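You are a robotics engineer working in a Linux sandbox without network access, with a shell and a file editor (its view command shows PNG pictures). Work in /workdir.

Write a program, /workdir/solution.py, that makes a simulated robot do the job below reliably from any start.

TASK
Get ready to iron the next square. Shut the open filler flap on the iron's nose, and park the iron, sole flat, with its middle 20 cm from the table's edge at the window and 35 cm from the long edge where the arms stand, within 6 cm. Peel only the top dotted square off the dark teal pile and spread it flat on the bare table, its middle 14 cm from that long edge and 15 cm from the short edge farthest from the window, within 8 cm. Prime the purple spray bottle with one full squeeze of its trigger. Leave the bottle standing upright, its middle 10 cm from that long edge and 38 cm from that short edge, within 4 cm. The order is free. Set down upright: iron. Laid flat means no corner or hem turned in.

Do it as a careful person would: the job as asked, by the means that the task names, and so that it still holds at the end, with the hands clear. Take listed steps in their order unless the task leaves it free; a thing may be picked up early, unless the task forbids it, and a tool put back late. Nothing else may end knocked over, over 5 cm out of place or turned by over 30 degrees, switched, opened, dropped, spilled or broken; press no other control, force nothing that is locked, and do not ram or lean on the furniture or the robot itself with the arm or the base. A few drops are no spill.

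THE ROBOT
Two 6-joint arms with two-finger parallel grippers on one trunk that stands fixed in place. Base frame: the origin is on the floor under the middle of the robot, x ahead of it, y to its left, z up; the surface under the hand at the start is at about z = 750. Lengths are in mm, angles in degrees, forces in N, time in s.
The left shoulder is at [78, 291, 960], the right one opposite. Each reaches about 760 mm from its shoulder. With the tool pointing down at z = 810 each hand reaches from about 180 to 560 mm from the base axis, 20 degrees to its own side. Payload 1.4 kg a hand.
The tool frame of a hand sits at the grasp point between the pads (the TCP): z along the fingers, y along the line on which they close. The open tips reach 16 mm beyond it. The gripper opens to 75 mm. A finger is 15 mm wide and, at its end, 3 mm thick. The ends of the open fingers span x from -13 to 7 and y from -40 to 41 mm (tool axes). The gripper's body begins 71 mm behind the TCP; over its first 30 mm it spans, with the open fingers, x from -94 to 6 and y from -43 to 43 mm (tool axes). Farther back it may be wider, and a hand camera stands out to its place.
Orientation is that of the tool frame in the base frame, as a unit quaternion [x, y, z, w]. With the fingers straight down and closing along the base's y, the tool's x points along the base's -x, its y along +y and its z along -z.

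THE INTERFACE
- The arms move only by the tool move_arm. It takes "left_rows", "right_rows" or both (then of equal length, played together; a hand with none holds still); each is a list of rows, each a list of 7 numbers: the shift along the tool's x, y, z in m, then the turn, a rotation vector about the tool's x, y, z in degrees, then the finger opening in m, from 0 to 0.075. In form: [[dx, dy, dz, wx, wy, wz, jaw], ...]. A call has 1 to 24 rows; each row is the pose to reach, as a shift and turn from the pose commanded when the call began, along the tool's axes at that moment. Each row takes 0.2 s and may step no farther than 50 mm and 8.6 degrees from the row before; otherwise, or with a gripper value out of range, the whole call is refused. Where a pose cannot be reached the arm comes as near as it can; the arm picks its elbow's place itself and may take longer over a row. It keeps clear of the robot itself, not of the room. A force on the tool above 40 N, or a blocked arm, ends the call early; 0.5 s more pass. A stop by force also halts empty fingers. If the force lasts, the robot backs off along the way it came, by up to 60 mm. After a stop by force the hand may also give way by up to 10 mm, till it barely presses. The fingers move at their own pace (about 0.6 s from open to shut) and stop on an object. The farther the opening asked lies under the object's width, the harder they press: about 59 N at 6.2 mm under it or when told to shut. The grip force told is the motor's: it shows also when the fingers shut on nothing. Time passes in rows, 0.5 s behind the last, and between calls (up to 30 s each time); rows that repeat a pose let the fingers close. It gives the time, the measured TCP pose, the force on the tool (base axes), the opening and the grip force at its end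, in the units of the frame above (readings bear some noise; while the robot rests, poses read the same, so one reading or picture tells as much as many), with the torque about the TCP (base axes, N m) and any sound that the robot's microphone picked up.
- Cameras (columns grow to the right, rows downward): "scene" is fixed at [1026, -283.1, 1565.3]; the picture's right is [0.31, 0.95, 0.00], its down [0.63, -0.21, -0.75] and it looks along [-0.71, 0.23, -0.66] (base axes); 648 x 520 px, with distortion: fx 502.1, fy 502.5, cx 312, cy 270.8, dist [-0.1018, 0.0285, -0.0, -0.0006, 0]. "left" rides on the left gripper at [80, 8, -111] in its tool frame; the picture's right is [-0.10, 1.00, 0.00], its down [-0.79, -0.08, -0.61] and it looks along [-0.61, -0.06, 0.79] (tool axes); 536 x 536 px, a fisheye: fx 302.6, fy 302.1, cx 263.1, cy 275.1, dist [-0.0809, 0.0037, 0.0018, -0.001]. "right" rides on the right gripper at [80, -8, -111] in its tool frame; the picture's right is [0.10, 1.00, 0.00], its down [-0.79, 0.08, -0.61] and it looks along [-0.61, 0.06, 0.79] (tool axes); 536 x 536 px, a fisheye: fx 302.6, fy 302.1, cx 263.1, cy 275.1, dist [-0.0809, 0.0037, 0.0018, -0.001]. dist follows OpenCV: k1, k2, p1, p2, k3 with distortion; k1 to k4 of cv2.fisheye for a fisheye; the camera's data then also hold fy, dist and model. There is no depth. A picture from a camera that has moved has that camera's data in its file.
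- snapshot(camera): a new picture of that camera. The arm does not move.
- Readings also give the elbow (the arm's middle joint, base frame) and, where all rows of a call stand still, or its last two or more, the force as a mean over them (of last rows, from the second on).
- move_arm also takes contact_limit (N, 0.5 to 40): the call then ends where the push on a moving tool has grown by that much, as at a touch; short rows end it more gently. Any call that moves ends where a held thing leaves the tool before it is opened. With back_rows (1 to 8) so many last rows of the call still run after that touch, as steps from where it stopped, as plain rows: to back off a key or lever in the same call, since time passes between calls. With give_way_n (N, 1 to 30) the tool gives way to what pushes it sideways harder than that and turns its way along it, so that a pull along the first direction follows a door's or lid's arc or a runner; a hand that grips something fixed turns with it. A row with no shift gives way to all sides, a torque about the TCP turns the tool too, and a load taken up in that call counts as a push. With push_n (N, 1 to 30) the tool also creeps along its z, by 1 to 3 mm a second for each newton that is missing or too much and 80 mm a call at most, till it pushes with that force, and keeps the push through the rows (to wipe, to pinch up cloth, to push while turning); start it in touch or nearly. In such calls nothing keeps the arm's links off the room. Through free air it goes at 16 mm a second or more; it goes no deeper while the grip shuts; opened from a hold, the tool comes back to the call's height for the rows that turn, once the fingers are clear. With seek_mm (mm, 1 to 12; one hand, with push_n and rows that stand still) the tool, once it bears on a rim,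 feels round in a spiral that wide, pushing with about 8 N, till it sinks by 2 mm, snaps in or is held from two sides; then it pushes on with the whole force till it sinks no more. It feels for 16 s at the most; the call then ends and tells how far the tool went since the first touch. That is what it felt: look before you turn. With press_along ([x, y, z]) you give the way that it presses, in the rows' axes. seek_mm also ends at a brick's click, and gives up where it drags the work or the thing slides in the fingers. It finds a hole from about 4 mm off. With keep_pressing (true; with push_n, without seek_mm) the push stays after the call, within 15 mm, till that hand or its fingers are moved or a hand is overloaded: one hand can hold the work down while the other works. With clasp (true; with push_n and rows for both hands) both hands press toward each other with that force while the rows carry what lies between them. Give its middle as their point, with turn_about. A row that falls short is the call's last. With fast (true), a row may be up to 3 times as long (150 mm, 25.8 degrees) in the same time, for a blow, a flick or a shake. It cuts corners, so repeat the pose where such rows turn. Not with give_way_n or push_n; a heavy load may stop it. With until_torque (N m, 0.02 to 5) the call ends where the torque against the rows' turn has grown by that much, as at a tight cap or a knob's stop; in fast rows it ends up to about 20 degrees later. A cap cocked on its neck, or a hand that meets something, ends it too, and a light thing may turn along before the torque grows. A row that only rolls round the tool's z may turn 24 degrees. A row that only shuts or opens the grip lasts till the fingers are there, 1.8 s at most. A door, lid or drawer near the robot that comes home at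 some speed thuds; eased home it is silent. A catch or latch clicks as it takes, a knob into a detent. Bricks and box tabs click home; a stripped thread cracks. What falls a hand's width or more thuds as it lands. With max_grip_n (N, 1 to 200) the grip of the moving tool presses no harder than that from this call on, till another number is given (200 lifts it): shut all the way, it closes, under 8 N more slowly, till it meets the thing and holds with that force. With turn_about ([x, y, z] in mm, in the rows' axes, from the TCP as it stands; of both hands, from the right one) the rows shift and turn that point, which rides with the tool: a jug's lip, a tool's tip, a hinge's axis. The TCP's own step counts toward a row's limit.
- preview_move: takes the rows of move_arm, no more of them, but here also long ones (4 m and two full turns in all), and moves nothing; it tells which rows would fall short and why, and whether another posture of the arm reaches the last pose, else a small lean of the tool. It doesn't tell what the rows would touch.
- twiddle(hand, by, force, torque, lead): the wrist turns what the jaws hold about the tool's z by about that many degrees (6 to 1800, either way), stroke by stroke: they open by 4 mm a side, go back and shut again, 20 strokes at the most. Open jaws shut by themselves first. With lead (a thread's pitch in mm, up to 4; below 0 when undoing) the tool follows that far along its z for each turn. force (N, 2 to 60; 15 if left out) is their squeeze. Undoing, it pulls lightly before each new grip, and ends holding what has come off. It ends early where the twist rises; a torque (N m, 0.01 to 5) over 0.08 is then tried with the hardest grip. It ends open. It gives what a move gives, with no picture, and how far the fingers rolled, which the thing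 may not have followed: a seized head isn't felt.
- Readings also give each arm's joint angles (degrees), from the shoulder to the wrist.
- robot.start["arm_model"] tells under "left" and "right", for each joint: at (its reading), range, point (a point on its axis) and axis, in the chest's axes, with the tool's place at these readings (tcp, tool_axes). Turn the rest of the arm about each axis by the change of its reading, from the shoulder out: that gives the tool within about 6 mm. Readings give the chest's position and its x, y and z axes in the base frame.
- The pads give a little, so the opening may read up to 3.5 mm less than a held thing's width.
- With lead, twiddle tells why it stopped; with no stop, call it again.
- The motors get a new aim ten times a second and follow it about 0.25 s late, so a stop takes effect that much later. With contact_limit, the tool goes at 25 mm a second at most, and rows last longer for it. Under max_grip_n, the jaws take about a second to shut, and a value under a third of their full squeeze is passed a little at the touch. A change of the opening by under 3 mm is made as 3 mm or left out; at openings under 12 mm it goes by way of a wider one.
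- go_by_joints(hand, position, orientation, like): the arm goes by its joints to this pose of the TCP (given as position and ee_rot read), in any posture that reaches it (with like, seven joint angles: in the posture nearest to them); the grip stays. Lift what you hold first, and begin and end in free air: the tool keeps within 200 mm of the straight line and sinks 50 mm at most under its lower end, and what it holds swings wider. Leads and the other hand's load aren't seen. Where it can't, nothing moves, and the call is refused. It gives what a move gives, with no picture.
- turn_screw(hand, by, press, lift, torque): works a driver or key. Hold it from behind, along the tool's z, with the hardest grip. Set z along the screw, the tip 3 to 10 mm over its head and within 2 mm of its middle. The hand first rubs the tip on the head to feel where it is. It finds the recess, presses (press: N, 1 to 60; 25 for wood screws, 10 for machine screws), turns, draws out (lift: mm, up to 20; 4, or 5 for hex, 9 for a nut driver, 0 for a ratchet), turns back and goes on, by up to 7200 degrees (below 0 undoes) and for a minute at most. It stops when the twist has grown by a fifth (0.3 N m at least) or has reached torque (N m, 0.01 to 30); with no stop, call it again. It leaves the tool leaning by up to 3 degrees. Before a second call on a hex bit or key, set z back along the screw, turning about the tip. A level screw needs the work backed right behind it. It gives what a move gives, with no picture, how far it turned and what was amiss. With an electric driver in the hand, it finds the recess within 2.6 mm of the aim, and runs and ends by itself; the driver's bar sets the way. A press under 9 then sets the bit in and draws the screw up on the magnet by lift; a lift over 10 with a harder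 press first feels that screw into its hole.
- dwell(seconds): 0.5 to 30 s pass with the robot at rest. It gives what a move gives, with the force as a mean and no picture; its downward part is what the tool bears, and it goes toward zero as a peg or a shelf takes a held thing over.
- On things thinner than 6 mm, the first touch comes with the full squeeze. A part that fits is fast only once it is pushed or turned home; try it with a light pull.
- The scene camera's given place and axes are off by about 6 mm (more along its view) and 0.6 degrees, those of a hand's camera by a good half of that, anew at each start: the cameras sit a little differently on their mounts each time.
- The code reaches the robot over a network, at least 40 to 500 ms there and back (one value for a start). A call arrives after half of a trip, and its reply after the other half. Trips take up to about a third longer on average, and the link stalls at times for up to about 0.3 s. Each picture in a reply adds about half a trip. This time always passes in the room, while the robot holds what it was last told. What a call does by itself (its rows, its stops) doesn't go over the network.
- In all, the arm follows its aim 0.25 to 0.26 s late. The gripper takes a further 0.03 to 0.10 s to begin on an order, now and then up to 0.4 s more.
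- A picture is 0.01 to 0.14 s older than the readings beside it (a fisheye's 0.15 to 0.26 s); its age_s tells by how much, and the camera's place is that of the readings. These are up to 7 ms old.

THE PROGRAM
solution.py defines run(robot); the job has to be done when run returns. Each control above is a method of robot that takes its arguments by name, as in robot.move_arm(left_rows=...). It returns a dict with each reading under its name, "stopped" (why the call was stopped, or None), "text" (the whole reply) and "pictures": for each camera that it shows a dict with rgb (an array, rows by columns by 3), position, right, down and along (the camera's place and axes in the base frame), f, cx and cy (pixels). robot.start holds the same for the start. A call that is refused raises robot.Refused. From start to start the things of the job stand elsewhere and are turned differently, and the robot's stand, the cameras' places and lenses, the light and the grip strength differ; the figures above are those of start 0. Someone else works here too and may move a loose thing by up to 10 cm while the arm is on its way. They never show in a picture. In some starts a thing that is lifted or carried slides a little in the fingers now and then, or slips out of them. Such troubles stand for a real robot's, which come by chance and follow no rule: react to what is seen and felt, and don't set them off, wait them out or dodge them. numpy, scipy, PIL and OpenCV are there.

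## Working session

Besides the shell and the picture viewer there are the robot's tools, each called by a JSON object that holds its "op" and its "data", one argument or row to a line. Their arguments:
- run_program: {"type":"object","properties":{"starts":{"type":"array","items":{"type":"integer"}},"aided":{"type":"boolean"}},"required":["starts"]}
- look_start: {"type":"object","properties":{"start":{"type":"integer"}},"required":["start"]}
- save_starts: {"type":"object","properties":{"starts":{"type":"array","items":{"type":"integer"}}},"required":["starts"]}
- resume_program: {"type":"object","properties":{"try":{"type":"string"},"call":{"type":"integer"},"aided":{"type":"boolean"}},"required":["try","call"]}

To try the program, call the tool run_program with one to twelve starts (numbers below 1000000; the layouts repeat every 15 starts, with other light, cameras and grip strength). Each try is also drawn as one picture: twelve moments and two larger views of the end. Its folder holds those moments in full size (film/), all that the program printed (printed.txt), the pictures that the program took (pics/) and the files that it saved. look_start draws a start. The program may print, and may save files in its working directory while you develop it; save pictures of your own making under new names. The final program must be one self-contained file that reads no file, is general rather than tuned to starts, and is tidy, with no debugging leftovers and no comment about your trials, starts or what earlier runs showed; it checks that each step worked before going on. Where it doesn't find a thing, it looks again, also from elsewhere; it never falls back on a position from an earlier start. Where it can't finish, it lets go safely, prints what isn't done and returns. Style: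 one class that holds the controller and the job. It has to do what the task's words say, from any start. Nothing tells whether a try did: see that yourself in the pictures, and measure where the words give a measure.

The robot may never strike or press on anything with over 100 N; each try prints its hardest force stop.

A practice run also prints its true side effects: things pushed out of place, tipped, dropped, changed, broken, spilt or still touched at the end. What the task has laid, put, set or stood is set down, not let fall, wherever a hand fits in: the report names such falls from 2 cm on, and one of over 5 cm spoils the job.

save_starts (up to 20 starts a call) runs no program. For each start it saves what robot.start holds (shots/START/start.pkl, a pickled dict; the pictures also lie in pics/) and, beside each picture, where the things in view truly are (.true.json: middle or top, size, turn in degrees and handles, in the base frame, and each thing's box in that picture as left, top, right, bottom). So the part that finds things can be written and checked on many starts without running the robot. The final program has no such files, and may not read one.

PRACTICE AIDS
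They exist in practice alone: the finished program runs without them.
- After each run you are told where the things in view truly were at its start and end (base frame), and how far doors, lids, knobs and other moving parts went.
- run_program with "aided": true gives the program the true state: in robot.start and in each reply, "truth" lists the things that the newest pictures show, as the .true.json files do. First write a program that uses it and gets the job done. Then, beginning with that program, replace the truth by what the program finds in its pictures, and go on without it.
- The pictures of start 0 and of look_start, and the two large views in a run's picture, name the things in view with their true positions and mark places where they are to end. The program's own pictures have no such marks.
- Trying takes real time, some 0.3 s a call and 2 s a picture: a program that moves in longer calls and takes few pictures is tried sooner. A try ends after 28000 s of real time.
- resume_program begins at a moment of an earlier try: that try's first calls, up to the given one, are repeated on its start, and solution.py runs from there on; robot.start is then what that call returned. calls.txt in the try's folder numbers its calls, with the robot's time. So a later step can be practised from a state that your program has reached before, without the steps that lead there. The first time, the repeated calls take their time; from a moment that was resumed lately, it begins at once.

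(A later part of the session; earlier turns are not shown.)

```bash
cd /workdir; cat src/b_robot.py src/c_see.py
```

```text
class IroningJob:
    """The controller of both arms, and the job that they do."""

    def __init__(self, robot):
        self.robot = robot
        self.reading = robot.start
        self.arms = {hand: self.read_arm(hand) for hand in HANDS}
        self.white = {}
        self.scene_error = np.zeros(6)
        self.clicks = 0
        self.map = self.table = self.blanket = self.pile = self.iron = self.bottle = None
        for hand in HANDS:
            self.take_stock(hand, turned=True)

    # ------------------------------------------------------------ the arms

    def read_arm(self, hand):
        start = self.robot.start
        model = start["arm_model"][hand]
        chest, origin = np.array(start["chest axes"]), np.array(start["chest position"])
        axes = np.array(model["axis"])[JOINTS] @ chest
        return SimpleNamespace(
            zero=np.array(model["at"])[JOINTS], limits=np.array(model["range"])[JOINTS],
            points=np.array(model["point"])[JOINTS] @ chest + origin,
            axes=axes / np.linalg.norm(axes, axis=1, keepdims=True),
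            tcp=np.array(model["tcp"]) @ chest + origin,
            tool=Rotation.from_matrix((np.array(model["tool_axes"]) @ chest).T).as_matrix(),
            errors=np.zeros(18), spread=np.diag(ARM_SPREAD ** 2), jaw=OPEN)

    def joints(self, hand):
        return np.array(self.reading[hand + "_joint angles"])[JOINTS]

    def read_pose(self, hand):
        return (np.array(self.reading[hand + "_position"], float),
                Rotation.from_quat(self.reading[hand + "_ee_rot"]).as_matrix())

    def width(self, hand):
        return self.reading[hand + "_grip_width"]

    def chain(self, hand, angles):
        """The TCP, the tool's axes, and each joint's axis and point at these angles."""
        arm = self.arms[hand]
        turn, shift, axes, points = np.eye(3), np.zeros(3), [], []
        for axis, point, change in zip(arm.axes, arm.points, np.radians(angles - arm.zero)):
            axes.append(turn @ axis)
            points.append(turn @ point + shift)
            step = spin(axis * change)
            shift, turn = shift + turn @ (point - step @ point), turn @ step
        return turn @ arm.tcp + shift, turn @ arm.tool, np.array(axes), np.array(points)

    def solve(self, hand, pose, angles, margin=0.0):
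        """The joint angles that truly bring the tool to a pose, and by how much they miss it."""
        arm, wanted = self.arms[hand], tool_axes(pose)
        for _ in range(40):
            tcp, tool, axes, points = self.chain(hand, angles + np.degrees(arm.errors[:6]))
            miss = np.r_[pose[:3] - tcp, 200 * spin_vector(wanted @ tool.T)]
            if np.abs(miss).max() < 0.2:
                break
            slope = np.r_[np.cross(axes, tcp - points).T, 200 * axes.T]
            step = np.degrees(np.linalg.solve(slope.T @ slope + 25 * np.eye(6), slope.T @ miss))
            angles = np.clip(angles + step * min(1, 20 / np.abs(step).max()),
                             arm.limits[:, 0] + margin, arm.limits[:, 1] - margin)
        return angles, np.linalg.norm(miss)

    def reaches(self, hand, *poses, margin=3.0):
        """Whether the arm can go through these poses, clear of its joints' ends."""
        angles = self.arms[hand].zero * [0, 1, 1, 1, 1, 0]
        for pose in poses:
            angles, miss = self.solve(hand, np.asarray(pose, float), angles, margin)
            if miss > 1:
                return False
        return True

    def error_terms(self, hand, angles, camera=None):
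        """How the arm's errors turn and shift the tool, or the camera at that place."""
        tcp, tool, axes, points = self.chain(hand, angles)
        terms = np.zeros((6, 18))
        terms[:, :6] = np.r_[axes.T, np.cross(axes, tcp - points).T]
        terms[:, 6:9], terms[3:, 9:12] = turn_terms(np.eye(3), tcp - points[0]), np.eye(3)
        if camera is not None:
            terms[:, 12:15], terms[3:, 15:] = turn_terms(tool, tcp - camera), tool
        return terms

    def true_pose(self, hand):
        """Where the hand is, from its reading and the arm's errors."""
        place, axes = self.read_pose(hand)
        error = self.error_terms(hand, self.joints(hand)) @ self.arms[hand].errors
        axes = spin(error[:3]) @ axes
        return np.r_[place + error[3:], wrap(bearing(axes[:, 1]) - 90),
                     np.degrees(np.arctan2(-axes[2, 0], -axes[2, 2]))]

    def as_read(self, hand, pose, angles):
        """What the arm will read when it truly is at this pose."""
        error = self.error_terms(hand, angles) @ self.arms[hand].errors
        return pose[:3] - error[3:], spin(error[:3]).T @ tool_axes(pose)

    def take_stock(self, hand, turned=False):
        """Lets the next move begin where the hand is, rather than where it was sent."""
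        arm = self.arms[hand]
        arm.pose, arm.aim = self.true_pose(hand), self.read_pose(hand)
        middle = bearing(arm.pose[:3] - arm.points[0])
        arm.pose[3] = middle + wrap(arm.pose[3] - middle)
        if turned:
            arm.sent = arm.aim[1]

    def send(self, hand, aims, jaws, **options):
        """Plays rows through these aims; returns whether all of them ran."""
        arm = self.arms[hand]
        for first in range(0, len(aims), 24):
            (place, axes), batch = arm.aim, aims[first:first + 24]
            turns = [arm.sent.T @ spin_vector(to @ axes.T) for _, to in batch]
            rows = [np.r_[arm.sent.T @ (to - place) / 1000, np.degrees(turn), jaw / 1000].tolist()
                    for (to, _), turn, jaw in zip(batch, turns, jaws[first:])]
            self.reading = self.robot.move_arm(**{hand + "_rows": rows}, **options)
            self.clicks += "click" in self.reading["text"]
            short = "out of reach" in self.reading["text"]
            if short or self.reading["stopped"]:
                self.take_stock(hand, turned=short or np.linalg.norm(turns[-1]) > 0.03)
                return False
            arm.aim, arm.sent = batch[-1], arm.sent @ spin(turns[-1])
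        return True

    def move(self, hand, *poses, jaw=None, speed=200.0, rest=1, **options):
        """Moves along straight lines through the poses; returns whether the hand got there."""
        arm, angles = self.arms[hand], self.joints(hand)
        aims, at = [arm.aim], arm.pose
        for pose in np.array(poses or [at], float):
            count = max(np.linalg.norm((pose - at)[:3]) / (0.2 * speed),
                        np.linalg.norm((pose - at)[3:]) / min(7.5, 0.07 * speed), 1)
            for part in np.linspace(at, pose, int(np.ceil(count)) + 1)[1:]:
                angles, _ = self.solve(hand, part, angles)
                (place, axes), (to, to_axes) = aims[-1], self.as_read(hand, part, angles)
                turn = spin_vector(to_axes @ axes.T)
                pieces = 1 + int(max(np.linalg.norm(to - place) / 49, np.linalg.norm(turn) / 0.147))
                aims += [(place + (to - place) * k / pieces, spin(turn * k / pieces) @ axes)
                         for k in range(1, pieces + 1)]
            at = pose
        arm.pose, arm.jaw = at, arm.jaw if jaw is None else jaw
        aims = aims[1:] + aims[-1:] * rest
        return self.send(hand, aims, [arm.jaw] * len(aims), **options)

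    def go(self, hand, *poses, within=8.0, **options):
        """A move through free air that makes up for the soft joints at its end; anything that
        stops it is an error."""
        goal = np.array(poses[-1], float)
        for _ in range(4):
            if not self.move(hand, *poses, **options):
                raise RuntimeError(f"the {hand} hand was held up: {self.reading['stopped'] or 'out of reach'}")
            miss = self.true_pose(hand) - goal
            miss[3] = wrap(miss[3])
            if np.linalg.norm(miss[:3]) < within and np.abs(miss[3:]).max() < max(within / 2, 1.5):
                break
            poses = [self.arms[hand].pose - miss]

    def back_off(self, hand, pose):
        """Leaves a touch, where the arm has been sent deeper than it stands."""
        self.take_stock(hand)
        self.move(hand, pose, speed=100)
        self.take_stock(hand)
        self.go(hand, pose)

    def grip(self, hand, jaw, **options):
        """Opens or shuts the fingers where the hand stands; returns their width."""
        arm = self.arms[hand]
        arm.jaw = jaw
        self.send(hand, [arm.aim] * 2, [jaw] * 2, **options)
        return self.width(hand)

    # ------------------------------------------------------------ seeing

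    def picture(self, camera):
        """A new picture with its camera, placed as well as is known so far."""
        data = self.robot.snapshot(camera=camera)["pictures"][camera]
        view = SimpleNamespace(
            camera=camera, rgb=np.asarray(data["rgb"]), read_place=np.array(data["position"], float),
            read_axes=Rotation.from_matrix(np.c_[data["right"], data["down"], data["along"]]).as_matrix(),
            focal=np.array([data["f"], data.get("fy", data["f"])]), centre=np.array([data["cx"], data["cy"]]),
            dist=np.r_[data.get("dist", []), np.zeros(5)], fisheye=data.get("model") == "fisheye")
        if camera == "scene":
            view.pivot = view.read_place
            set_error(view, self.scene_error)
        else:
            view.pivot, view.tool = self.read_pose(camera)
            view.terms = self.error_terms(camera, self.joints(camera), view.read_place)
            set_error(view, view.terms @ self.arms[camera].errors)
        if camera not in self.white:
            self.white[camera] = table_white(view)
        read_colours(view, self.white[camera], self.arms_in(view))
        return view

    def arms_in(self, view):
        """The pixels that the arms may cover; a camera's own hand is told by its darkness."""
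        covered = np.zeros(view.rgb.shape[:2], bool)
        ball = rings((30, 30, -42), (52, 52, 0), (30, 30, 42))
        for hand in HANDS:
            if hand != view.camera:
                tcp, _, _, points = self.chain(hand, self.joints(hand))
                links = np.r_[points[[1, 2, 3, 5]], [(tcp + points[5]) / 2]]
                for one, other in zip(links, links[1:]):
                    if min((one - view.place) @ view.axes[:, 2], (other - view.place) @ view.axes[:, 2]) > 60:
                        covered |= hull_mask(view, np.r_[one + ball, other + ball])
        return covered

    def hide_things(self, view):
        """Keeps the iron and the bottle, which stand out of the plane, from the line-up."""
        for pose, shape in ((self.iron, IRON + flap_shape(80)), (self.bottle, BOTTLE)):
            if pose is not None:
                points = placed(pose, np.concatenate([points for points, _ in shape]))
                view.flat &= ~grown(hull_mask(view, points), 15)

    def learn(self, hand, terms, spread, change, left):
        """Updates an arm's errors from a finding on terms @ errors: how far it moved from what
        was expected, and what is left of its spread."""
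        arm = self.arms[hand]
        gain = arm.spread @ terms.T @ np.linalg.inv(spread)
        arm.errors = arm.errors + gain @ change
        arm.spread = arm.spread - gain @ (spread - left) @ gain.T

    def register(self, view, scales=(3, 2, 2, 1.2, 1.2)):
        """Lines a hand camera's view up with the map, and learns from it."""
        arm = self.arms[view.camera]
        expected = view.terms @ arm.errors
        spread = view.terms @ arm.spread @ view.terms.T + np.diag(VIEW_SPREAD ** 2)
        left = line_up([view], expected, spread, self.map, scales)
        self.learn(view.camera, view.terms, spread, view.error - expected, left)

    def look(self, camera):
        """A new picture, lined up with the map."""
        view = self.picture(camera)
        if camera != "scene":
            self.hide_things(view)
            self.register(view)
        return view

    def learn_mount(self, hand, views):
        """Finds how the camera sits on the hand from where it sees the open fingers."""
        view, image = SimpleNamespace(**vars(views[0])), np.median([v.peak for v in views], 0)
        for side in (-1, 1):
            apex = view.pivot + view.tool @ (FINGER_APEX * [1, side, 1])
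            terms, mount = np.zeros((2, 18)), view.terms * (np.arange(18) >= 12)
            set_error(view, np.zeros(6))
            guess, arm = project(view, apex), self.arms[hand]
            for k in range(12, 18):
                set_error(view, mount[:, k] * ARM_SPREAD[k])
                terms[:, k] = (project(view, apex) - guess) / ARM_SPREAD[k]
            found = finger_apex(image, guess)
            spread = terms @ arm.spread @ terms.T + 0.7 ** 2 * np.eye(2)
            if found is not None:
                miss = found - guess - terms @ arm.errors
                if miss @ np.linalg.solve(spread, miss) < 16:
                    self.learn(hand, terms, spread, miss, np.zeros((2, 2)))

    def make_map(self, scene, views):
        """Lines up the first pictures, and finds the arms' errors, the iron and the bottle."""
        for hand in HANDS:
            self.learn_mount(hand, [view for view in views if view.camera == hand])
        everything = [scene] + views
        terms = np.zeros((len(everything), 6, 42))
        terms[0, :, 36:] = np.eye(6)
        for k, view in enumerate(views, 1):
            first = 18 * HANDS.index(view.camera)
            terms[k, :, first:first + 18] = view.terms
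        terms = terms.reshape(-1, 42)
        arms = [self.arms[hand] for hand in HANDS]
        expected = terms @ np.r_[arms[0].errors, arms[1].errors, np.zeros(6)]
        spread = (terms @ block_diag(arms[0].spread, arms[1].spread, np.diag(SCENE_SPREAD ** 2)) @ terms.T
                  + np.diag(np.tile(VIEW_SPREAD, len(everything)) ** 2))
        layers = [from_above(scene)]
        for view in views:
            search_turn(view, merged(layers))
            line_up([view], np.zeros(6), np.diag([0.05] * 3 + [6.0] * 3) ** 2, merged(layers), (3, 3, 2, 2))
            layers.append(from_above(view))
        self.blanket = blanket_in(merged(layers)[0])
        self.iron, self.bottle = self.find_iron(everything), self.find_bottle(everything)
        for view in everything:
            self.hide_things(view)
        line_up(everything, expected, spread, scales=(4, 4, 3, 3, 2, 2, 1.2, 1.2, 1.2))
        self.map, self.scene_error = merged([from_above(view) for view in everything]), scene.error
        for view in views:
            self.register(view, (1.2, 1.2))
        self.table, self.blanket = self.find_table(everything), blanket_in(self.map[0])

    def find_table(self, views):
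        """The pose of the table's corner between the edge at the arms and the far short edge."""
        def edge(profile):
            """Where the bright table ends, going along a profile, and how clearly."""
            steps = np.nan_to_num(profile[:-4] - profile[4:]).clip(-0.2, 0.2).sum(1)
            return np.argmax(blur(steps, 1.0)) + 2, steps.max()

        best = (-np.inf,)
        xs, ys = np.arange(60, 800, 2.0), np.arange(-100, 800, 2.0)
        plane = np.stack(np.meshgrid(xs, ys, [TABLE_Z], indexing="ij"), -1)[:, :, 0]
        heading = 0.0
        for span in (12.0, 2.0):
            for turn in heading + np.linspace(-span, span, 9):
                points = plane @ about_z(turn).T
                bright = np.array([seen_at(v, v.level * (v.fits["white"] >= 0) + 1, points) - 1 for v in views])
                bright[bright < 0] = np.nan
                near = edge(np.concatenate(bright[:, 170::-1, 100:], 1))
                side = edge(np.concatenate(bright[:, 80:, 200:], 0).T)
                if near[1] + side[1] > best[0]:
                    best = (near[1] + side[1], turn, xs[170 - near[0]], ys[200 + side[0]])
            heading = best[1]
        return np.r_[about_z(heading) @ [best[2], best[3], TABLE_Z], heading]

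    def goal(self, distances):
        """The place on the table at these distances from its two edges."""
        return placed(self.table, [distances[0], -distances[1], 0])

    def find_iron(self, views):
        """The likeliest pose of the iron, a white body of its shape over the blanket, or None."""
        edge = cv2.findContours(self.blanket.astype(np.uint8), cv2.RETR_LIST, cv2.CHAIN_APPROX_NONE)[0][0]
        for view in views:
            behind = cv2.fillPoly(np.zeros_like(view.level), [project(
                view, GRID[edge[:, 0, 1], edge[:, 0, 0]]).astype(np.int32)], 1)
            view.fits["iron"] = np.minimum(view.fits["white"], behind)
        votes = [sum(seen_at(view, view.fits["iron"], GRID + [0, 0, height]) for view in views)
                 for height in (25, 50, 100)]
        guesses = []
        for heading in range(-180, 180, 15):
            score = 0
            for vote, (points, _) in zip(votes, (IRON[0], IRON[0], IRON[4])):
                cells = (placed([0, 0, 0, heading], points)[:, 1::-1] / CELL + 45).astype(np.int32)
                stamp = cv2.fillConvexPoly(np.zeros((91, 91), np.float32), cv2.convexHull(cells), 1)
                score = score + cv2.filter2D(vote, -1, stamp, borderType=cv2.BORDER_CONSTANT)
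            cell = np.unravel_index(np.argmax(score), score.shape)
            guesses.append((score[cell], np.r_[GRID[cell], heading]))
        guesses = [pose for _, pose in sorted(guesses, key=lambda guess: -guess[0])[:4]]
        guesses += [pose + [0, 0, 0, 180] for pose in guesses[:2]]
        pose = best_pose(views, IRON, guesses + [self.iron])
        pose, _ = fit_pose(views, IRON + IRON_MARKS, pose, 4)
        score, area = shape_fit(views, IRON, pose)
        return pose if area > 1500 and score > 0.3 * area else None

    def find_bottle(self, views):
        """The likeliest pose of the bottle, an upright purple body, or None."""
        votes = sum(np.maximum(seen_at(view, view.fits["purple"], GRID + [0, 0, height]), -0.3)
                    for view in views for height in range(50, 160, 20))
        cell = np.unravel_index(np.argmax(blur(votes, 3)), votes.shape)
        guesses = [np.r_[GRID[cell][:2], TABLE_Z, heading] for heading in range(-180, 180, 45)]
        pose, _ = fit_pose(views, BOTTLE, best_pose(views, BOTTLE, guesses + [self.bottle]), 3)
        score, area = shape_fit(views, BOTTLE, pose)
        return pose if score > max(200, 0.06 * area) else None

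    def find_teal(self, views, but=None):
        """The cells of the biggest dark teal patch on the bare table, or None."""
        teal = sum(seen_at(view, view.teal, GRID) * (0.2 if view.camera == "scene" else 1) for view in views)
        teal = opened((teal > 0) & ~self.blanket & (True if but is None else ~but), 3)
        return next(iter(patches(teal, 8000)), None)
```

```bash
cd /workdir; cat src/d_job.py; cat dev/spy.py dev/x1.py dev/x2.py
```

```text
    # ------------------------------------------------------------ getting about

    def travel(self, hand, pose, clear=1015.0):
        """Goes to a pose, crossing the table no lower than a clear height."""
        here = self.arms[hand].pose
        way = [np.r_[p[:2], max(p[2], clear), p[3], max(p[4], 25)] for p in (here, pose)]
        way = [self.within_reach(hand, p) for p, end in zip(way, (here, pose)) if end[2] < clear]
        self.go(hand, *way, pose, rest=2)

    def within_reach(self, hand, pose):
        """The pose, drawn toward the shoulder as far as the arm needs."""
        inward = self.arms[hand].points[0] - pose[:3]
        inward = np.r_[unit(inward[:2]), 0, 0, 0]
        return next((p for p in (pose + by * inward for by in range(0, 200, 15)) if self.reaches(hand, p)), pose)

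    def wait_aside(self, hand):
        if apart(self.arms[hand].pose, LOOKOUTS[hand][0]) > 20:
            self.travel(hand, LOOKOUTS[hand][0])

    def first_in_reach(self, hand, ways):
        """The first of these lists of poses that the arm can go through."""
        for way in ways:
            if self.reaches(hand, *way):
                return way
        raise RuntimeError(f"out of the {hand} hand's reach")

    def survey(self):
        first = [self.picture(hand) for hand in HANDS]
        views = []
        for hand in HANDS:
            self.go(hand, raised(self.arms[hand].pose, 30) + [0, 0, 0, 0, 12])
            for pose in LOOKOUTS[hand][::-1]:
                self.go(hand, pose, rest=2)
                views.append(self.picture(hand))
        self.make_map(self.picture("scene"), views + first)
        for hand in HANDS:
            self.take_stock(hand)

    def locate(self, thing, hand, views=()):
        """Looks for the iron or the bottle from where the hand is, then from elsewhere; returns
        whether it was where it was last seen."""
        find, before = getattr(self, "find_" + thing), getattr(self, thing)
        pose = find([*views, self.look(hand)])
        for lookout in LOOKOUTS[hand][::-1] if pose is None else ():
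            self.travel(hand, lookout)
            pose, before = find([self.look(hand), self.look("scene")]), None
            if pose is not None:
                break
        if pose is None:
            raise RuntimeError(f"the {thing} is not to be seen standing")
        setattr(self, thing, pose)
        return before is not None and apart(pose, before) < 15 and abs(wrap(pose[3] - before[3])) < 10

    def close_in(self, thing, hand, plan, clear):
        """Hovers at the first pose of a plan till a look from there finds the thing unmoved;
        returns the plan for where it stands."""
        for _ in range(4):
            self.travel(hand, plan()[0], clear)
            if self.locate(thing, hand):
                return plan()
        raise RuntimeError(f"the {thing} does not stay put")

    def carry(self, hand, widths, hover, grasp, *way):
        """Grasps a thing, carries it low along a way, sets it down at its end and lets go."""
        *way, down, off = way
        self.go(hand, hover, within=3)
        self.go(hand, grasp, speed=60, within=2)
        if not widths[0] < self.grip(hand, 0) < widths[1]:
            raise RuntimeError("the grasp missed")
        sag = np.zeros(5)
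        for pose in way:
            self.go(hand, pose + sag, speed=70, within=np.inf)
            self.go(hand, self.arms[hand].pose + pose - self.true_pose(hand), speed=70, within=np.inf)
            sag = self.arms[hand].pose - pose
        self.move(hand, raised(down, -8), speed=40)
        self.grip(hand, OPEN)
        self.go(hand, off, speed=80)

    # ------------------------------------------------------------ the iron

    def flap_plan(self):
        spot = flap_point(0, 47)
        return self.first_in_reach("right", (
            [tip_at(placed(self.iron, [spot[0], 0, height]), self.iron[3], pitch) for height in (180, 88)]
            for pitch in range(0, 41, 5)))

    def shut_flap(self):
        hover, level = self.close_in("iron", "right", self.flap_plan, 940)
        clicks = self.clicks
        self.go("right", hover, jaw=4, within=3)
        self.go("right", raised(level, 15), speed=60, within=2.5)
        self.move("right", level)
        along = (self.arms["right"].sent.T @ about_z(self.iron[3]) @ [-0.31, 0, -0.95]).tolist()
        for force in (6, 10, 15, 22):
            if self.clicks == clicks:
                self.move("right", rest=12, push_n=force, press_along=along)
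        self.back_off("right", hover)
        self.grip("right", OPEN)
        return self.clicks > clicks

    def iron_plan(self):
        heading = self.table[3]
        parked = np.r_[self.goal(IRON_GOAL)[:2], self.iron[2], heading]
        corner = np.r_[min(self.iron[0], parked[0] - 60), parked[1:]]
        stops = [(self.iron, 75), (self.iron, 0), (self.iron, 22), (corner, 22), (parked, 22), (parked, 0),
                 (parked, 75)]
        return self.first_in_reach("right", (
            [np.r_[placed(iron, HANDLE + [0, 0, lift]), iron[3], pitch] for iron, lift in stops]
            for pitch in range(10, 41, 5)))

    def park_iron(self):
        self.carry("right", (24, 44), *self.close_in("iron", "right", self.iron_plan, 940))
        self.iron = np.r_[self.goal(IRON_GOAL)[:2], self.iron[2], self.table[3]]
        self.locate("iron", "right")
        return apart(self.iron, self.goal(IRON_GOAL)) < 30

    # ------------------------------------------------------------ the bottle

    def bottle_plan(self):
        def ways():
            for pitch in (10, 20, 30, 40):
                for heading in sorted((wrap(self.bottle[3] + 35 + turn) - 35 for turn in (0, 180)), key=abs):
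                    nozzle = self.table[3] - 8 + wrap(self.bottle[3] - heading)
                    stood = np.r_[placed(np.r_[self.goal(BOTTLE_GOAL), nozzle], -BOTTLE_MIDDLE), nozzle]
                    grasp = np.r_[placed(self.bottle, BOTTLE_HEAD), heading, pitch]
                    down = np.r_[placed(stood, BOTTLE_HEAD), self.table[3] - 8, pitch]
                    yield [raised(grasp, 60), grasp, raised(grasp, 14), raised(down, 14), down, raised(down, 60)]
        return self.first_in_reach("left", ways())

    def place_bottle(self):
        self.carry("left", (18, 30), *self.close_in("bottle", "left", self.bottle_plan, 1015))
        self.locate("bottle", "left")
        return apart(placed(self.bottle, BOTTLE_MIDDLE), self.goal(BOTTLE_GOAL)) < 18

    def squeeze_plan(self):
        heading = wrap(self.bottle[3] + 20, 180) + 70
        squeezes = [drawn_back(np.r_[placed(self.bottle, TRIGGER_GAP), heading, pitch], 2) for pitch in (85, 78)]
        return self.first_in_reach("right", (
            [np.r_[drawn_back(pose, 100)[:2], 950, heading, 45], drawn_back(pose, 45), pose] for pose in squeezes))

    def prime_bottle(self):
        view, before, squeeze = self.close_in("bottle", "right", self.squeeze_plan, 960)
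        clicks = self.clicks
        self.go("right", drawn_back(before, 30), before, within=2)
        self.go("right", squeeze, speed=40, within=2)
        self.look("right")
        width = self.grip("right", 0)
        self.look("right")
        self.grip("right", OPEN)
        self.go("right", drawn_back(before, 30), speed=60)
        self.go("right", view)
        self.locate("bottle", "right")
        return self.clicks > clicks or 44 < width < 54

    # ------------------------------------------------------------ the square

    def peel_square(self, inset=(42, 58), heading=0, jaw=30, push=3, lift=65, lay_push=3, lay_jaw=45, back=0):
        self.travel("left", LOOKOUTS["left"][0])
        self.pile = self.find_teal([self.look("left"), self.look("scene")])
        box, goal = box_round(self.pile), self.goal(SQUARE_GOAL)[:2] + [10, 10]
        near = min(range(4), key=lambda k: apart(box[k], goal))
        sides = sorted((box[near - 1] - box[near], box[near - 3] - box[near]), key=lambda side: -abs(side[0]))
        spot = box[near] + inset[0] * unit(sides[0]) + inset[1] * unit(sides[1])
        end = goal + unit(np.array([-0.77, 0.64])) * (apart(spot, box.mean(0)) + 8)
        hover, touch, lifted, over, low = self.first_in_reach("left", (
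            [tip_at([*p, TABLE_Z + height], heading, pitch) for p, height in
             ((spot, 70), (spot, 14), (spot + 0.12 * (end - spot), lift), (end, lift), (end + back * unit(spot - end), 6))]
            for pitch in range(0, 31, 5)))
        self.travel("left", hover, 900)
        self.look("left")
        self.go("left", touch, jaw=jaw, speed=80, within=3)
        self.move("left", rest=6, push_n=push)
        self.move("left", jaw=0, rest=6, push_n=push)
        self.look("left")
        self.back_off("left", raised(touch, 25))
        self.look("left")
        self.go("left", lifted, speed=100)
        self.look("scene")
        self.go("left", over, speed=110)
        self.look("scene")
        self.go("left", low, speed=60, within=4)
        self.look("left")
        self.look("scene")
        self.move("left", rest=5, push_n=lay_push)
        self.move("left", jaw=lay_jaw, rest=4, push_n=lay_push)
        self.look("left")
        self.back_off("left", over)
        self.look("left")
        self.go("left", np.r_[goal[0] + 20, goal[1], 980, 0, 0], jaw=OPEN, rest=2)
        self.look("left")
        self.look("scene")


# ---------------- dev only
import pickle, time, traceback
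np.set_printoptions(precision=1, suppress=True, linewidth=220)
class Spy:
    def __init__(s, robot):
        s.r=robot; s.start=robot.start; s.Refused=robot.Refused; s.log=[('start',{},dict(robot.start))]; s.f=open('notes.txt','w'); s.truth={}; s.n=0; s.job=None; s.keep(robot.start)
    def note(s,*a):
        print(*a,file=s.f); s.f.flush()
    def keep(s,res):
        new={}
        for t in res.get('truth') or []: new.setdefault(t['name'],[]).append(t)
        s.truth.update(new)
    def brief(s,res):
        o=[]
        for t in res.get('truth') or []:
            n=t['name']
            if n in('iron','small spray bottle'): o.append(f"{n[-6:]} {[int(x) for x in t['centre']]} h{int(wrap(t['yaw']+180))} tilt{t['tilt']}")
            elif 'now' in t and (abs(t['now'])>0.4 or 'flap' in n): o.append(f"{n[-7:]} {t['now']}")
            elif n=='top dotted square': o.append(f"top {[int(x) for x in t['centre']]} z{t['top_z']} open{t['lies_open']}")
        return '; '.join(o)
    def __getattr__(s,name):
        def call(**kw):
            res=getattr(s.r,name)(**kw); s.n+=1; s.log.append((name,kw,dict(res))); s.keep(res)
            if name=='snapshot': s.note(f'#{s.n} pic',kw['camera'],s.brief(res))
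            elif name in('move_arm','dwell'):
                h='left' if 'left_rows' in kw else 'right'
                extra=[l for l in res['text'].split('\n') if l and not l.startswith(('left_','right_','chest','time','truth','left joints','right joints'))]
                j=s.job; keep=j.reading; j.reading=res; tp=j.true_pose(h); j.reading=keep
                s.note(f"#{s.n} t{res['time']:.0f} {h[0]} n{len(kw.get(h+'_rows',[]))}",tp,'miss',(tp-j.arms[h].pose)[:5].round(),'F',np.round(res[h+'_force']),'w',res[h+'_grip_width'],round(res[h+'_grasp_force']),{k:v for k,v in kw.items() if 'rows' not in k and k!='press_along'} or '',' '.join(extra)[:200])
            return res
        return call
    def save(s): pickle.dump(s.log,open('log.pkl','wb'))
def traced(job,spy,names):
    for name in names:
        def wrapf(f,name=name):
            def g(*a,**k):
                if not name.startswith('find'): spy.note('>>',name,*[x for x in a if isinstance(x,(str,int,float))])
                r=f(*a,**k); spy.note('<<',name,r if not isinstance(r,list) else ''); return r
            return g
        if hasattr(job,name): setattr(job,name,wrapf(getattr(job,name)))
def dev_run(robot,body):
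    spy=Spy(robot); job=IroningJob(spy); spy.job=job
    traced(job,spy,'survey find_iron find_bottle find_table shut_flap park_iron place_bottle prime_bottle spread_square peel_square smooth_square find_pile find_square let_go'.split())
    try: body(job,spy)
    except Exception: spy.note(traceback.format_exc())
    finally: spy.save()
def run(robot):
    def body(j,spy):
        V={327:dict(), 307:dict(heading=45), 372:dict(heading=-45), 336:dict(heading=45,inset=(55,72),jaw=22), 407:dict(heading=0,inset=(55,72),jaw=40,push=2), 246:dict(heading=-45,inset=(55,72),jaw=22,push=5)}
        j.survey(); b=spy.truth['small spray bottle'][0]['centre'][0]; v=V[min(V,key=lambda k:abs(k-b))]; spy.note('variant',v)
        j.place_bottle(); j.wait_aside('left'); j.shut_flap(); j.park_iron(); j.prime_bottle(); j.wait_aside('right'); j.peel_square(**v)
    dev_run(robot,body)
def peel(self,spy,inset=(42,58),heading=0,jaw=30,push=3,lift=25,lay_push=2,lay_jaw=50,second=True):
    self.travel("left", LOOKOUTS["left"][0])
    self.pile = self.find_teal([self.look("left"), self.look("scene")])
    box, goal = box_round(self.pile), self.goal(SQUARE_GOAL)[:2] + [12, 4]
    near = min(range(4), key=lambda k: apart(box[k], goal))
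    sides = sorted((box[near - 1] - box[near], box[near - 3] - box[near]), key=lambda side: -abs(side[0]))
    spot = box[near] + inset[0] * unit(sides[0]) + inset[1] * unit(sides[1])
    end = goal + spot - box.mean(0) + [0,8]; way=unit(end-spot)
    hover, touch, lifted, over, low, last = self.first_in_reach("left", (
        [tip_at([*p, TABLE_Z + height], heading, pitch) for p, height in
         ((spot, 70), (spot, 14), (spot + 25*way, lift+7), (end-80*way, lift), (end-25*way, 8),(end,4))]
        for pitch in range(0, 31, 5)))
    self.travel("left", hover, 900)
    self.look("left")
    for k in range(3):
        self.go("left", touch, jaw=jaw, speed=80, within=3)
        self.move("left", rest=6, push_n=push)
        self.move("left", jaw=0, rest=6, push_n=push)
        self.take_stock("left"); self.move("left",raised(touch,30),speed=60); self.take_stock("left")
        self.look("left")
        if self.width("left")>0.4: break
    self.go("left", lifted, speed=100,within=5)
    self.go("left", over, speed=110,within=5)
    self.look("left")
    self.go("left", low, speed=60,within=4)
    self.move("left", self.arms["left"].pose+last-low, speed=40)
    self.look("left")
    def spread(j0,j1,side):
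        self.move("left", rest=4, push_n=lay_push)
        self.take_stock("left"); p=self.arms["left"].pose; out=np.r_[about_z(p[3])@[0,side,0],0,0]
        aims=[self.as_read("left",p+out*(w-j0)/2,self.joints("left")) for w in np.linspace(j0,j1,6)[1:]]
        self.arms["left"].jaw=j1
        self.send("left",aims+aims[-1:],list(np.linspace(j0,j1,6)[1:])+[j1],push_n=lay_push)
        self.look("left")
        self.back_off("left", raised(self.true_pose("left"),45))
        self.look("left")
    spread(2,lay_jaw,1)
    self.go("left", np.r_[goal[0]-20, goal[1]+20, 930, 0, 0], jaw=OPEN, rest=2)
    self.look("left")
    if second:
        c=np.array(spy.truth['top dotted square'][0]['own_corners'])[:,:2]
        p=c[0]+unit(c[3]-c[0])*15+unit(c[1]-c[0])*75
        t=tip_at([*p,TABLE_Z+12],0,0)
        self.go("left",raised(t,30),jaw=10); self.go("left",t,speed=60,within=3)
        spread(10,70,1)
        self.go("left", np.r_[goal[0]-20, goal[1]+20, 930, 0, 0], jaw=OPEN, rest=2)
        self.look("left")
    self.look("scene")
def run(robot):
    def body(j,spy):
        V={327:dict(), 307:dict(inset=(22,65)), 372:dict(inset=(22,65),lift=42), 336:dict(inset=(22,80)), 407:dict(inset=(30,58),heading=-20,jaw=26,lift=18), 246:dict(jaw=48,push=10)}
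        j.survey(); b=spy.truth['small spray bottle'][0]['centre'][0]; v=V[min(V,key=lambda k:abs(k-b))]; spy.note('variant',v)
        j.place_bottle(); spy.note('>> peel'); peel(j,spy,**v)
    dev_run(robot,body)
```

```bash
cd /workdir; ls runs; for s in 0 4; do echo == $s; sed -n '/>> peel/,$p' runs/008_start$s/notes.txt | cut -c1-230; done
```

```text
002_start0
003_start0
004_start0
005_start0
005_start1
005_start13
005_start4
006_start0
006_start13
006_start3
006_start4
007_start0
007_start1
007_start13
007_start3
007_start4
007_start9
008_start0
008_start1
008_start13
008_start3
008_start4
008_start9
== 0
>> peel
#28 t47 l n9 [ 329.4  419.7 1040.4   -0.2   14.6] miss [-1. -0.  0. -0. -0.] F [-1. -2. -2.] w 74.9 0  
#29 pic left er flap 78.2; iron [334, -213, 813] h14 tilt0; top [516, 157, 755] z759.0 open1.0; bottle [255, 172, 862] h-8 tilt0
#30 pic scene er flap 78.2; iron [334, -213, 813] h14 tilt0; top [516, 157, 755] z759.0 open1.0; bottle [255, 172, 862] h-8 tilt0
#31 t52 l n13 [433.4 216.9 837.8  -0.1   0.1] miss [-1.  1.  2. -0.  0.] F [-3.  0.  0.] w 74.9 0  
#32 pic left er flap 78.2; iron [334, -213, 813] h14 tilt0; top [516, 157, 755] z759.0 open1.0; bottle [255, 172, 862] h-8 tilt0
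#33 t54 l n5 [437.2 216.5 785.8   0.    0.7] miss [3. 1. 6. 0. 1.] F [ 0. -1.  2.] w 29.8 0  
#34 t55 l n2 [435.1 216.8 778.7  -0.3  -0. ] miss [ 4.  2.  5. -0.  1.] F [ 0. -0.  2.] w 29.8 0  
#35 t57 l n7 [433.9 216.4 769.9  -0.3  -0.4] miss [ 2.  1. -4. -0.  0.] F [-3.  1.  6.] w 29.8 0 {'push_n': 3} 
#36 t60 l n7 [434.7 216.3 769.4  -0.3  -0.3] miss [ 3.  1. -5. -0.  0.] F [-3.  1.  7.] w 1.6 59 {'push_n': 3} 
#37 t61 l n5 [426.9 217.  789.7   0.1  -1.6] miss [ -7.   1. -20.   0.  -2.] F [ 0.  1. -3.] w 1.6 59  
#38 pic left er flap 78.2; iron [334, -213, 813] h14 tilt0; top [505, 167, 759] z783.0 open0.94; bottle [255, 172, 862] h-8 tilt0
#39 t63 l n3 [420.4 231.9 800.9   0.1   0.3] miss [ 2. -3.  3.  0.  0.] F [ 2. -1. -0.] w 1.6 59  
#40 t66 l n11 [280.  400.5 796.    0.3   0.2] miss [ 4. -1.  5.  0.  0.] F [ 3.  1. -2.] w 1.6 59  
#41 t67 l n2 [277.3 400.4 791.8  -0.2   0.4] miss [ 4. -2.  6.  0.  1.] F [ 2.  0. -0.] w 1.6 59  
#42 pic left er flap 78.2; iron [334, -213, 813] h14 tilt0; top [352, 344, 756] z785.0 open0.91; bottle [255, 172, 862] h-8 tilt0
#43 t70 l n6 [246.4 443.2 782.5   0.1   0.9] miss [ 6. -0.  8.  0.  1.] F [ 1. -1.  2.] w 1.6 59  
#44 t71 l n2 [240.7 442.3 774.    0.    0.3] miss [ 6. -1.  8.  0.  1.] F [-1. -1.  2.] w 1.6 59  
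#45 t72 l n5 [225.  461.6 770.8   0.1   0.3] miss [ 6. -1.  9.  0.  1.] F [ 0. -1.  1.] w 1.6 59  
#46 pic left er flap 78.2; iron [334, -213, 813] h14 tilt0; top [303, 405, 752] z765.0 open0.95; bottle [255, 172, 862] h-8 tilt0
#47 t74 l n5 [224.8 461.6 768.9   0.2   0.2] miss [ 6. -1.  7.  0.  1.] F [ 1. -1.  4.] w 1.6 60 {'push_n': 2} 
#48 t76 l n6 [221.1 481.9 769.    0.1  -0.2] miss [-4. 20.  0. -0. -0.] F [-1. -3.  5.] w 49.6 0 {'push_n': 2} 
#49 pic left er flap 78.2; iron [334, -213, 813] h14 tilt0; top [295, 425, 751] z762.0 open1.0; bottle [255, 172, 862] h-8 tilt0
#50 t78 l n4 [219.8 480.8 806.    0.3  -0.5] miss [-1. -1. -8.  0. -0.] F [ 0. -1. -2.] w 49.9 0  
#51 t80 l n2 [221.6 482.7 814.6  -0.1  -0.3] miss [ 1.  1.  0. -0. -0.] F [ 3.  2. -2.] w 49.9 0  
#52 pic left er flap 78.2; iron [334, -213, 813] h14 tilt0; top [295, 425, 751] z762.0 open1.0; bottle [255, 172, 862] h-8 tilt0
#53 t82 l n6 [290.  426.8 930.4  -0.5   0. ] miss [-1.  2.  0. -1.  0.] F [-4.  0. -3.] w 74.9 0  
#54 pic left er flap 78.2; iron [334, -213, 813] h14 tilt0; top [295, 425, 751] z762.0 open1.0; bottle [255, 172, 862] h-8 tilt0
#55 t84 l n5 [195.4 448.4 813.   -0.3   0.7] miss [ 5.  5.  5. -0.  1.] F [1. 0. 2.] w 10.2 0  
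#56 t85 l n2 [189.2 443.3 807.6  -0.3  -0.1] miss [ 4.  4.  5. -1.  1.] F [-0.  0.  1.] w 10.2 0  
#57 t87 l n4 [194.1 448.1 782.7  -0.2   0.6] miss [ 4.  4.  5. -0.  1.] F [-0. -0.  1.] w 10.2 0  
#58 t88 l n2 [189.5 442.9 777.   -0.3   0. ] miss [ 3.  4.  4. -0.  1.] F [-1. -0.  2.] w 10.2 0  
#59 t90 l n5 [190.8 443.4 774.   -0.3   0.1] miss [ 4.  4.  1. -0.  1.] F [-0.  1.  3.] w 10.2 0 {'push_n': 2} 
#60 t92 l n6 [189.  470.1 769.3   0.   -0.5] miss [-2. 27. -5.  0. -1.] F [ 0. -4.  7.] w 70.1 0 {'push_n': 2} 
#61 pic left er flap 78.2; iron [334, -213, 813] h14 tilt0; top [291, 443, 751] z761.0 open1.0; bottle [255, 172, 862] h-8 tilt0
#62 t94 l n4 [186.7 468.6 809.5   0.   -1. ] miss [-2. -1. -5. -0. -1.] F [ 2.  0. -2.] w 70.1 0  
#63 t95 l n2 [188.4 471.4 814.3   0.2  -0.4] miss [-1.  1. -0.  0.  0.] F [ 1. -0. -3.] w 70.1 0  
#64 pic left er flap 78.2; iron [334, -213, 813] h14 tilt0; top [291, 443, 751] z761.0 open1.0; bottle [255, 172, 862] h-8 tilt0
#65 t97 l n7 [289.5 427.4 931.3  -0.4   0.6] miss [-1.  3.  1. -0.  1.] F [-4. -1. -2.] w 74.9 0  
#66 pic left er flap 78.2; iron [334, -213, 813] h14 tilt0; top [291, 443, 751] z761.0 open1.0; bottle [255, 172, 862] h-8 tilt0
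#67 pic scene er flap 78.2; iron [334, -213, 813] h14 tilt0; top [291, 443, 751] z761.0 open1.0; bottle [255, 172, 862] h-8 tilt0
== 4
>> peel
#32 t46 l n8 [ 328.1  420.3 1038.8    0.1   15.2] miss [-2.  0. -1.  0.  0.] F [-3. -0. -4.] w 74.6 0  
#33 pic left er flap 78.4; iron [384, -198, 813] h81 tilt0; top [566, 157, 755] z759.0 open1.0; bottle [292, 176, 862] h171 tilt0
#34 pic scene er flap 78.4; iron [384, -198, 813] h81 tilt0; top [566, 157, 755] z759.0 open1.0; bottle [292, 176, 862] h171 tilt0
#35 t50 l n14 [451.3 191.8 837.5  -0.1   0.5] miss [-3. -0.  2. -0.  0.] F [-6.  0. -0.] w 74.6 0  
#36 pic left er flap 78.4; iron [384, -198, 813] h81 tilt0; top [566, 157, 755] z759.0 open1.0; bottle [292, 176, 862] h171 tilt0
#37 t52 l n5 [454.5 191.3 784.   -0.    0.4] miss [ 0. -1.  4. -0.  0.] F [ 2. -2.  1.] w 29.6 0  
#38 t54 l n2 [455.  191.2 780.1  -0.    0.4] miss [ 1. -1.  4. -0.  1.] F [0. 0. 2.] w 29.6 0  
#39 t56 l n7 [455.7 191.1 769.1  -0.2   0.6] miss [ 1. -2. -7. -0.  1.] F [-2.  0.  5.] w 29.6 0 {'push_n': 3} 
#40 t62 l n7 [456.1 192.2 768.6   0.1   0.3] miss [ 2. -0. -7.  0.  1.] F [-1.  1.  8.] w 1.0 2 {'push_n': 3} 
#41 t64 l n5 [446.1 193.9 784.3  -0.   -2.1] miss [ -8.   2. -26.  -0.  -2.] F [ 0.  0. -2.] w 0.7 0  
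#42 pic left er flap 78.4; iron [384, -198, 813] h81 tilt0; top [563, 158, 755] z761.0 open1.0; bottle [292, 176, 862] h171 tilt0
#43 t66 l n3 [441.8 207.5 803.2  -0.    0.3] miss [ 4. -3.  5. -0.  0.] F [ 4. -1. -1.] w 0.7 0  
#44 t67 l n2 [438.  211.8 797.2  -0.    0.1] miss [ 3. -3.  4. -0.  0.] F [ 3. -0. -2.] w 0.7 0  
#45 t69 l n11 [297.2 378.9 799.7   0.1   0.6] miss [ 4. -2.  9.  0.  1.] F [ 4.  1. -0.] w 0.7 0  
#46 t70 l n2 [296.1 379.9 795.2  -0.4   1.1] miss [ 7. -2. 13. -0.  2.] F [ 1. -1.  2.] w 0.7 0  
#47 t72 l n2 [292.9 379.8 790.1  -0.    0. ] miss [ 7. -3. 12. -0.  2.] F [ 1. -1.  2.] w 0.7 0  
#48 pic left er flap 78.4; iron [384, -198, 813] h81 tilt0; top [563, 158, 755] z761.0 open1.0; bottle [292, 176, 862] h171 tilt0
#49 t74 l n6 [260.5 420.1 782.1  -0.3   0.4] miss [ 3. -2.  8. -0.  0.] F [ 2.  1. -1.] w 0.7 0  
#50 t75 l n2 [261.5 424.4 777.3   0.2   1.5] miss [ 7. -0. 11. -0.  2.] F [-0. -0.  2.] w 0.7 0  
#51 t76 l n2 [257.8 422.  772.1  -0.    0.1] miss [ 8. -1. 10. -0.  2.] F [ 0. -0.  3.] w 0.7 0  
#52 t77 l n5 [240.5 440.1 768.9   0.1  -0.2] miss [ 7. -2. 10.  0.  2.] F [1. 0. 2.] w 0.7 0  
#53 pic left er flap 78.4; iron [384, -198, 813] h81 tilt0; top [563, 158, 755] z761.0 open1.0; bottle [292, 176, 862] h171 tilt0
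#54 t79 l n5 [240.2 440.1 766.8   0.1  -0.1] miss [ 6. -1.  8.  0.  2.] F [ 1. -1.  4.] w 0.7 0 {'push_n': 2} 
#55 t81 l n6 [237.2 458.2 769.4   0.4  -0.4] miss [-3. 18.  3.  0. -0.] F [-3. -3.  3.] w 49.7 0 {'push_n': 2} 
#56 pic left er flap 78.4; iron [384, -198, 813] h81 tilt0; top [563, 158, 755] z761.0 open1.0; bottle [292, 176, 862] h171 tilt0
#57 t83 l n4 [236.9 461.7 808.    0.1  -1. ] miss [-0.  4. -7. -0. -1.] F [ 1. -0. -2.] w 49.7 0  
#58 t84 l n2 [238.3 461.8 816.5   0.2   0. ] miss [ 1.  4.  2. -0.  0.] F [-0.  1. -2.] w 49.7 0  
#59 pic left er flap 78.4; iron [384, -198, 813] h81 tilt0; top [563, 158, 755] z761.0 open1.0; bottle [292, 176, 862] h171 tilt0
#60 t86 l n6 [325.4 431.1 934.1  -0.3   0.6] miss [ 1.  3.  4. -0.  1.] F [-4. -2. -2.] w 74.6 0  
#61 pic left er flap 78.4; iron [384, -198, 813] h81 tilt0; top [563, 158, 755] z761.0 open1.0; bottle [292, 176, 862] h171 tilt0
#62 t89 l n9 [458.5 170.7 812.5  -0.3   1. ] miss [ 4.  2.  4. -0.  1.] F [-6.  2. -0.] w 10.5 0  
#63 t90 l n4 [460.  169.9 786.5  -0.3   1. ] miss [ 5.  1.  8. -0.  1.] F [ 2. -0.  1.] w 10.5 0  
#64 t92 l n2 [454.7 170.7 776.5   0.1   0. ] miss [ 6.  2.  7. -0.  1.] F [ 4. -0.  1.] w 10.5 0  
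#65 t93 l n5 [455.2 170.6 769.4   0.1   0.1] miss [ 6.  2. -0. -0.  1.] F [-2.  1.  4.] w 10.5 0 {'push_n': 2} 
#66 t95 l n6 [456.8 189.1 769.7   0.3   0.3] miss [ 2. 19.  0.  0.  0.] F [ 4. -4.  6.] w 69.9 0 {'push_n': 2} 
#67 pic left er flap 78.4; iron [384, -198, 813] h81 tilt0; top [559, 178, 755] z765.0 open1.0; bottle [292, 176, 862] h171 tilt0
#68 t97 l n4 [447.  197.3 791.4   0.3  -1.5] miss [-10.   8. -24.  -0.  -2.] F [ 0. -1. -3.] w 70.1 0  
#69 t98 l n2 [458.3 191.6 815.5   0.1   0.3] miss [ 2.  3.  1. -0. -0.] F [ 8. -1. -3.] w 70.1 0  
#70 pic left er flap 78.4; iron [384, -198, 813] h81 tilt0; top [556, 182, 755] z761.0 open1.0; bottle [292, 176, 862] h171 tilt0
#71 t101 l n10 [326.9 430.5 931.    0.1   0. ] miss [3. 2. 1. 0. 0.] F [ 2. -0. -2.] w 75.0 0  
#72 pic left er flap 78.4; iron [384, -198, 813] h81 tilt0; top [556, 182, 755] z761.0 open1.0; bottle [292, 176, 862] h171 tilt0
#73 pic scene er flap 78.4; iron [384, -198, 813] h81 tilt0; top [556, 182, 755] z761.0 open1.0; bottle [292, 176, 862] h171 tilt0
```

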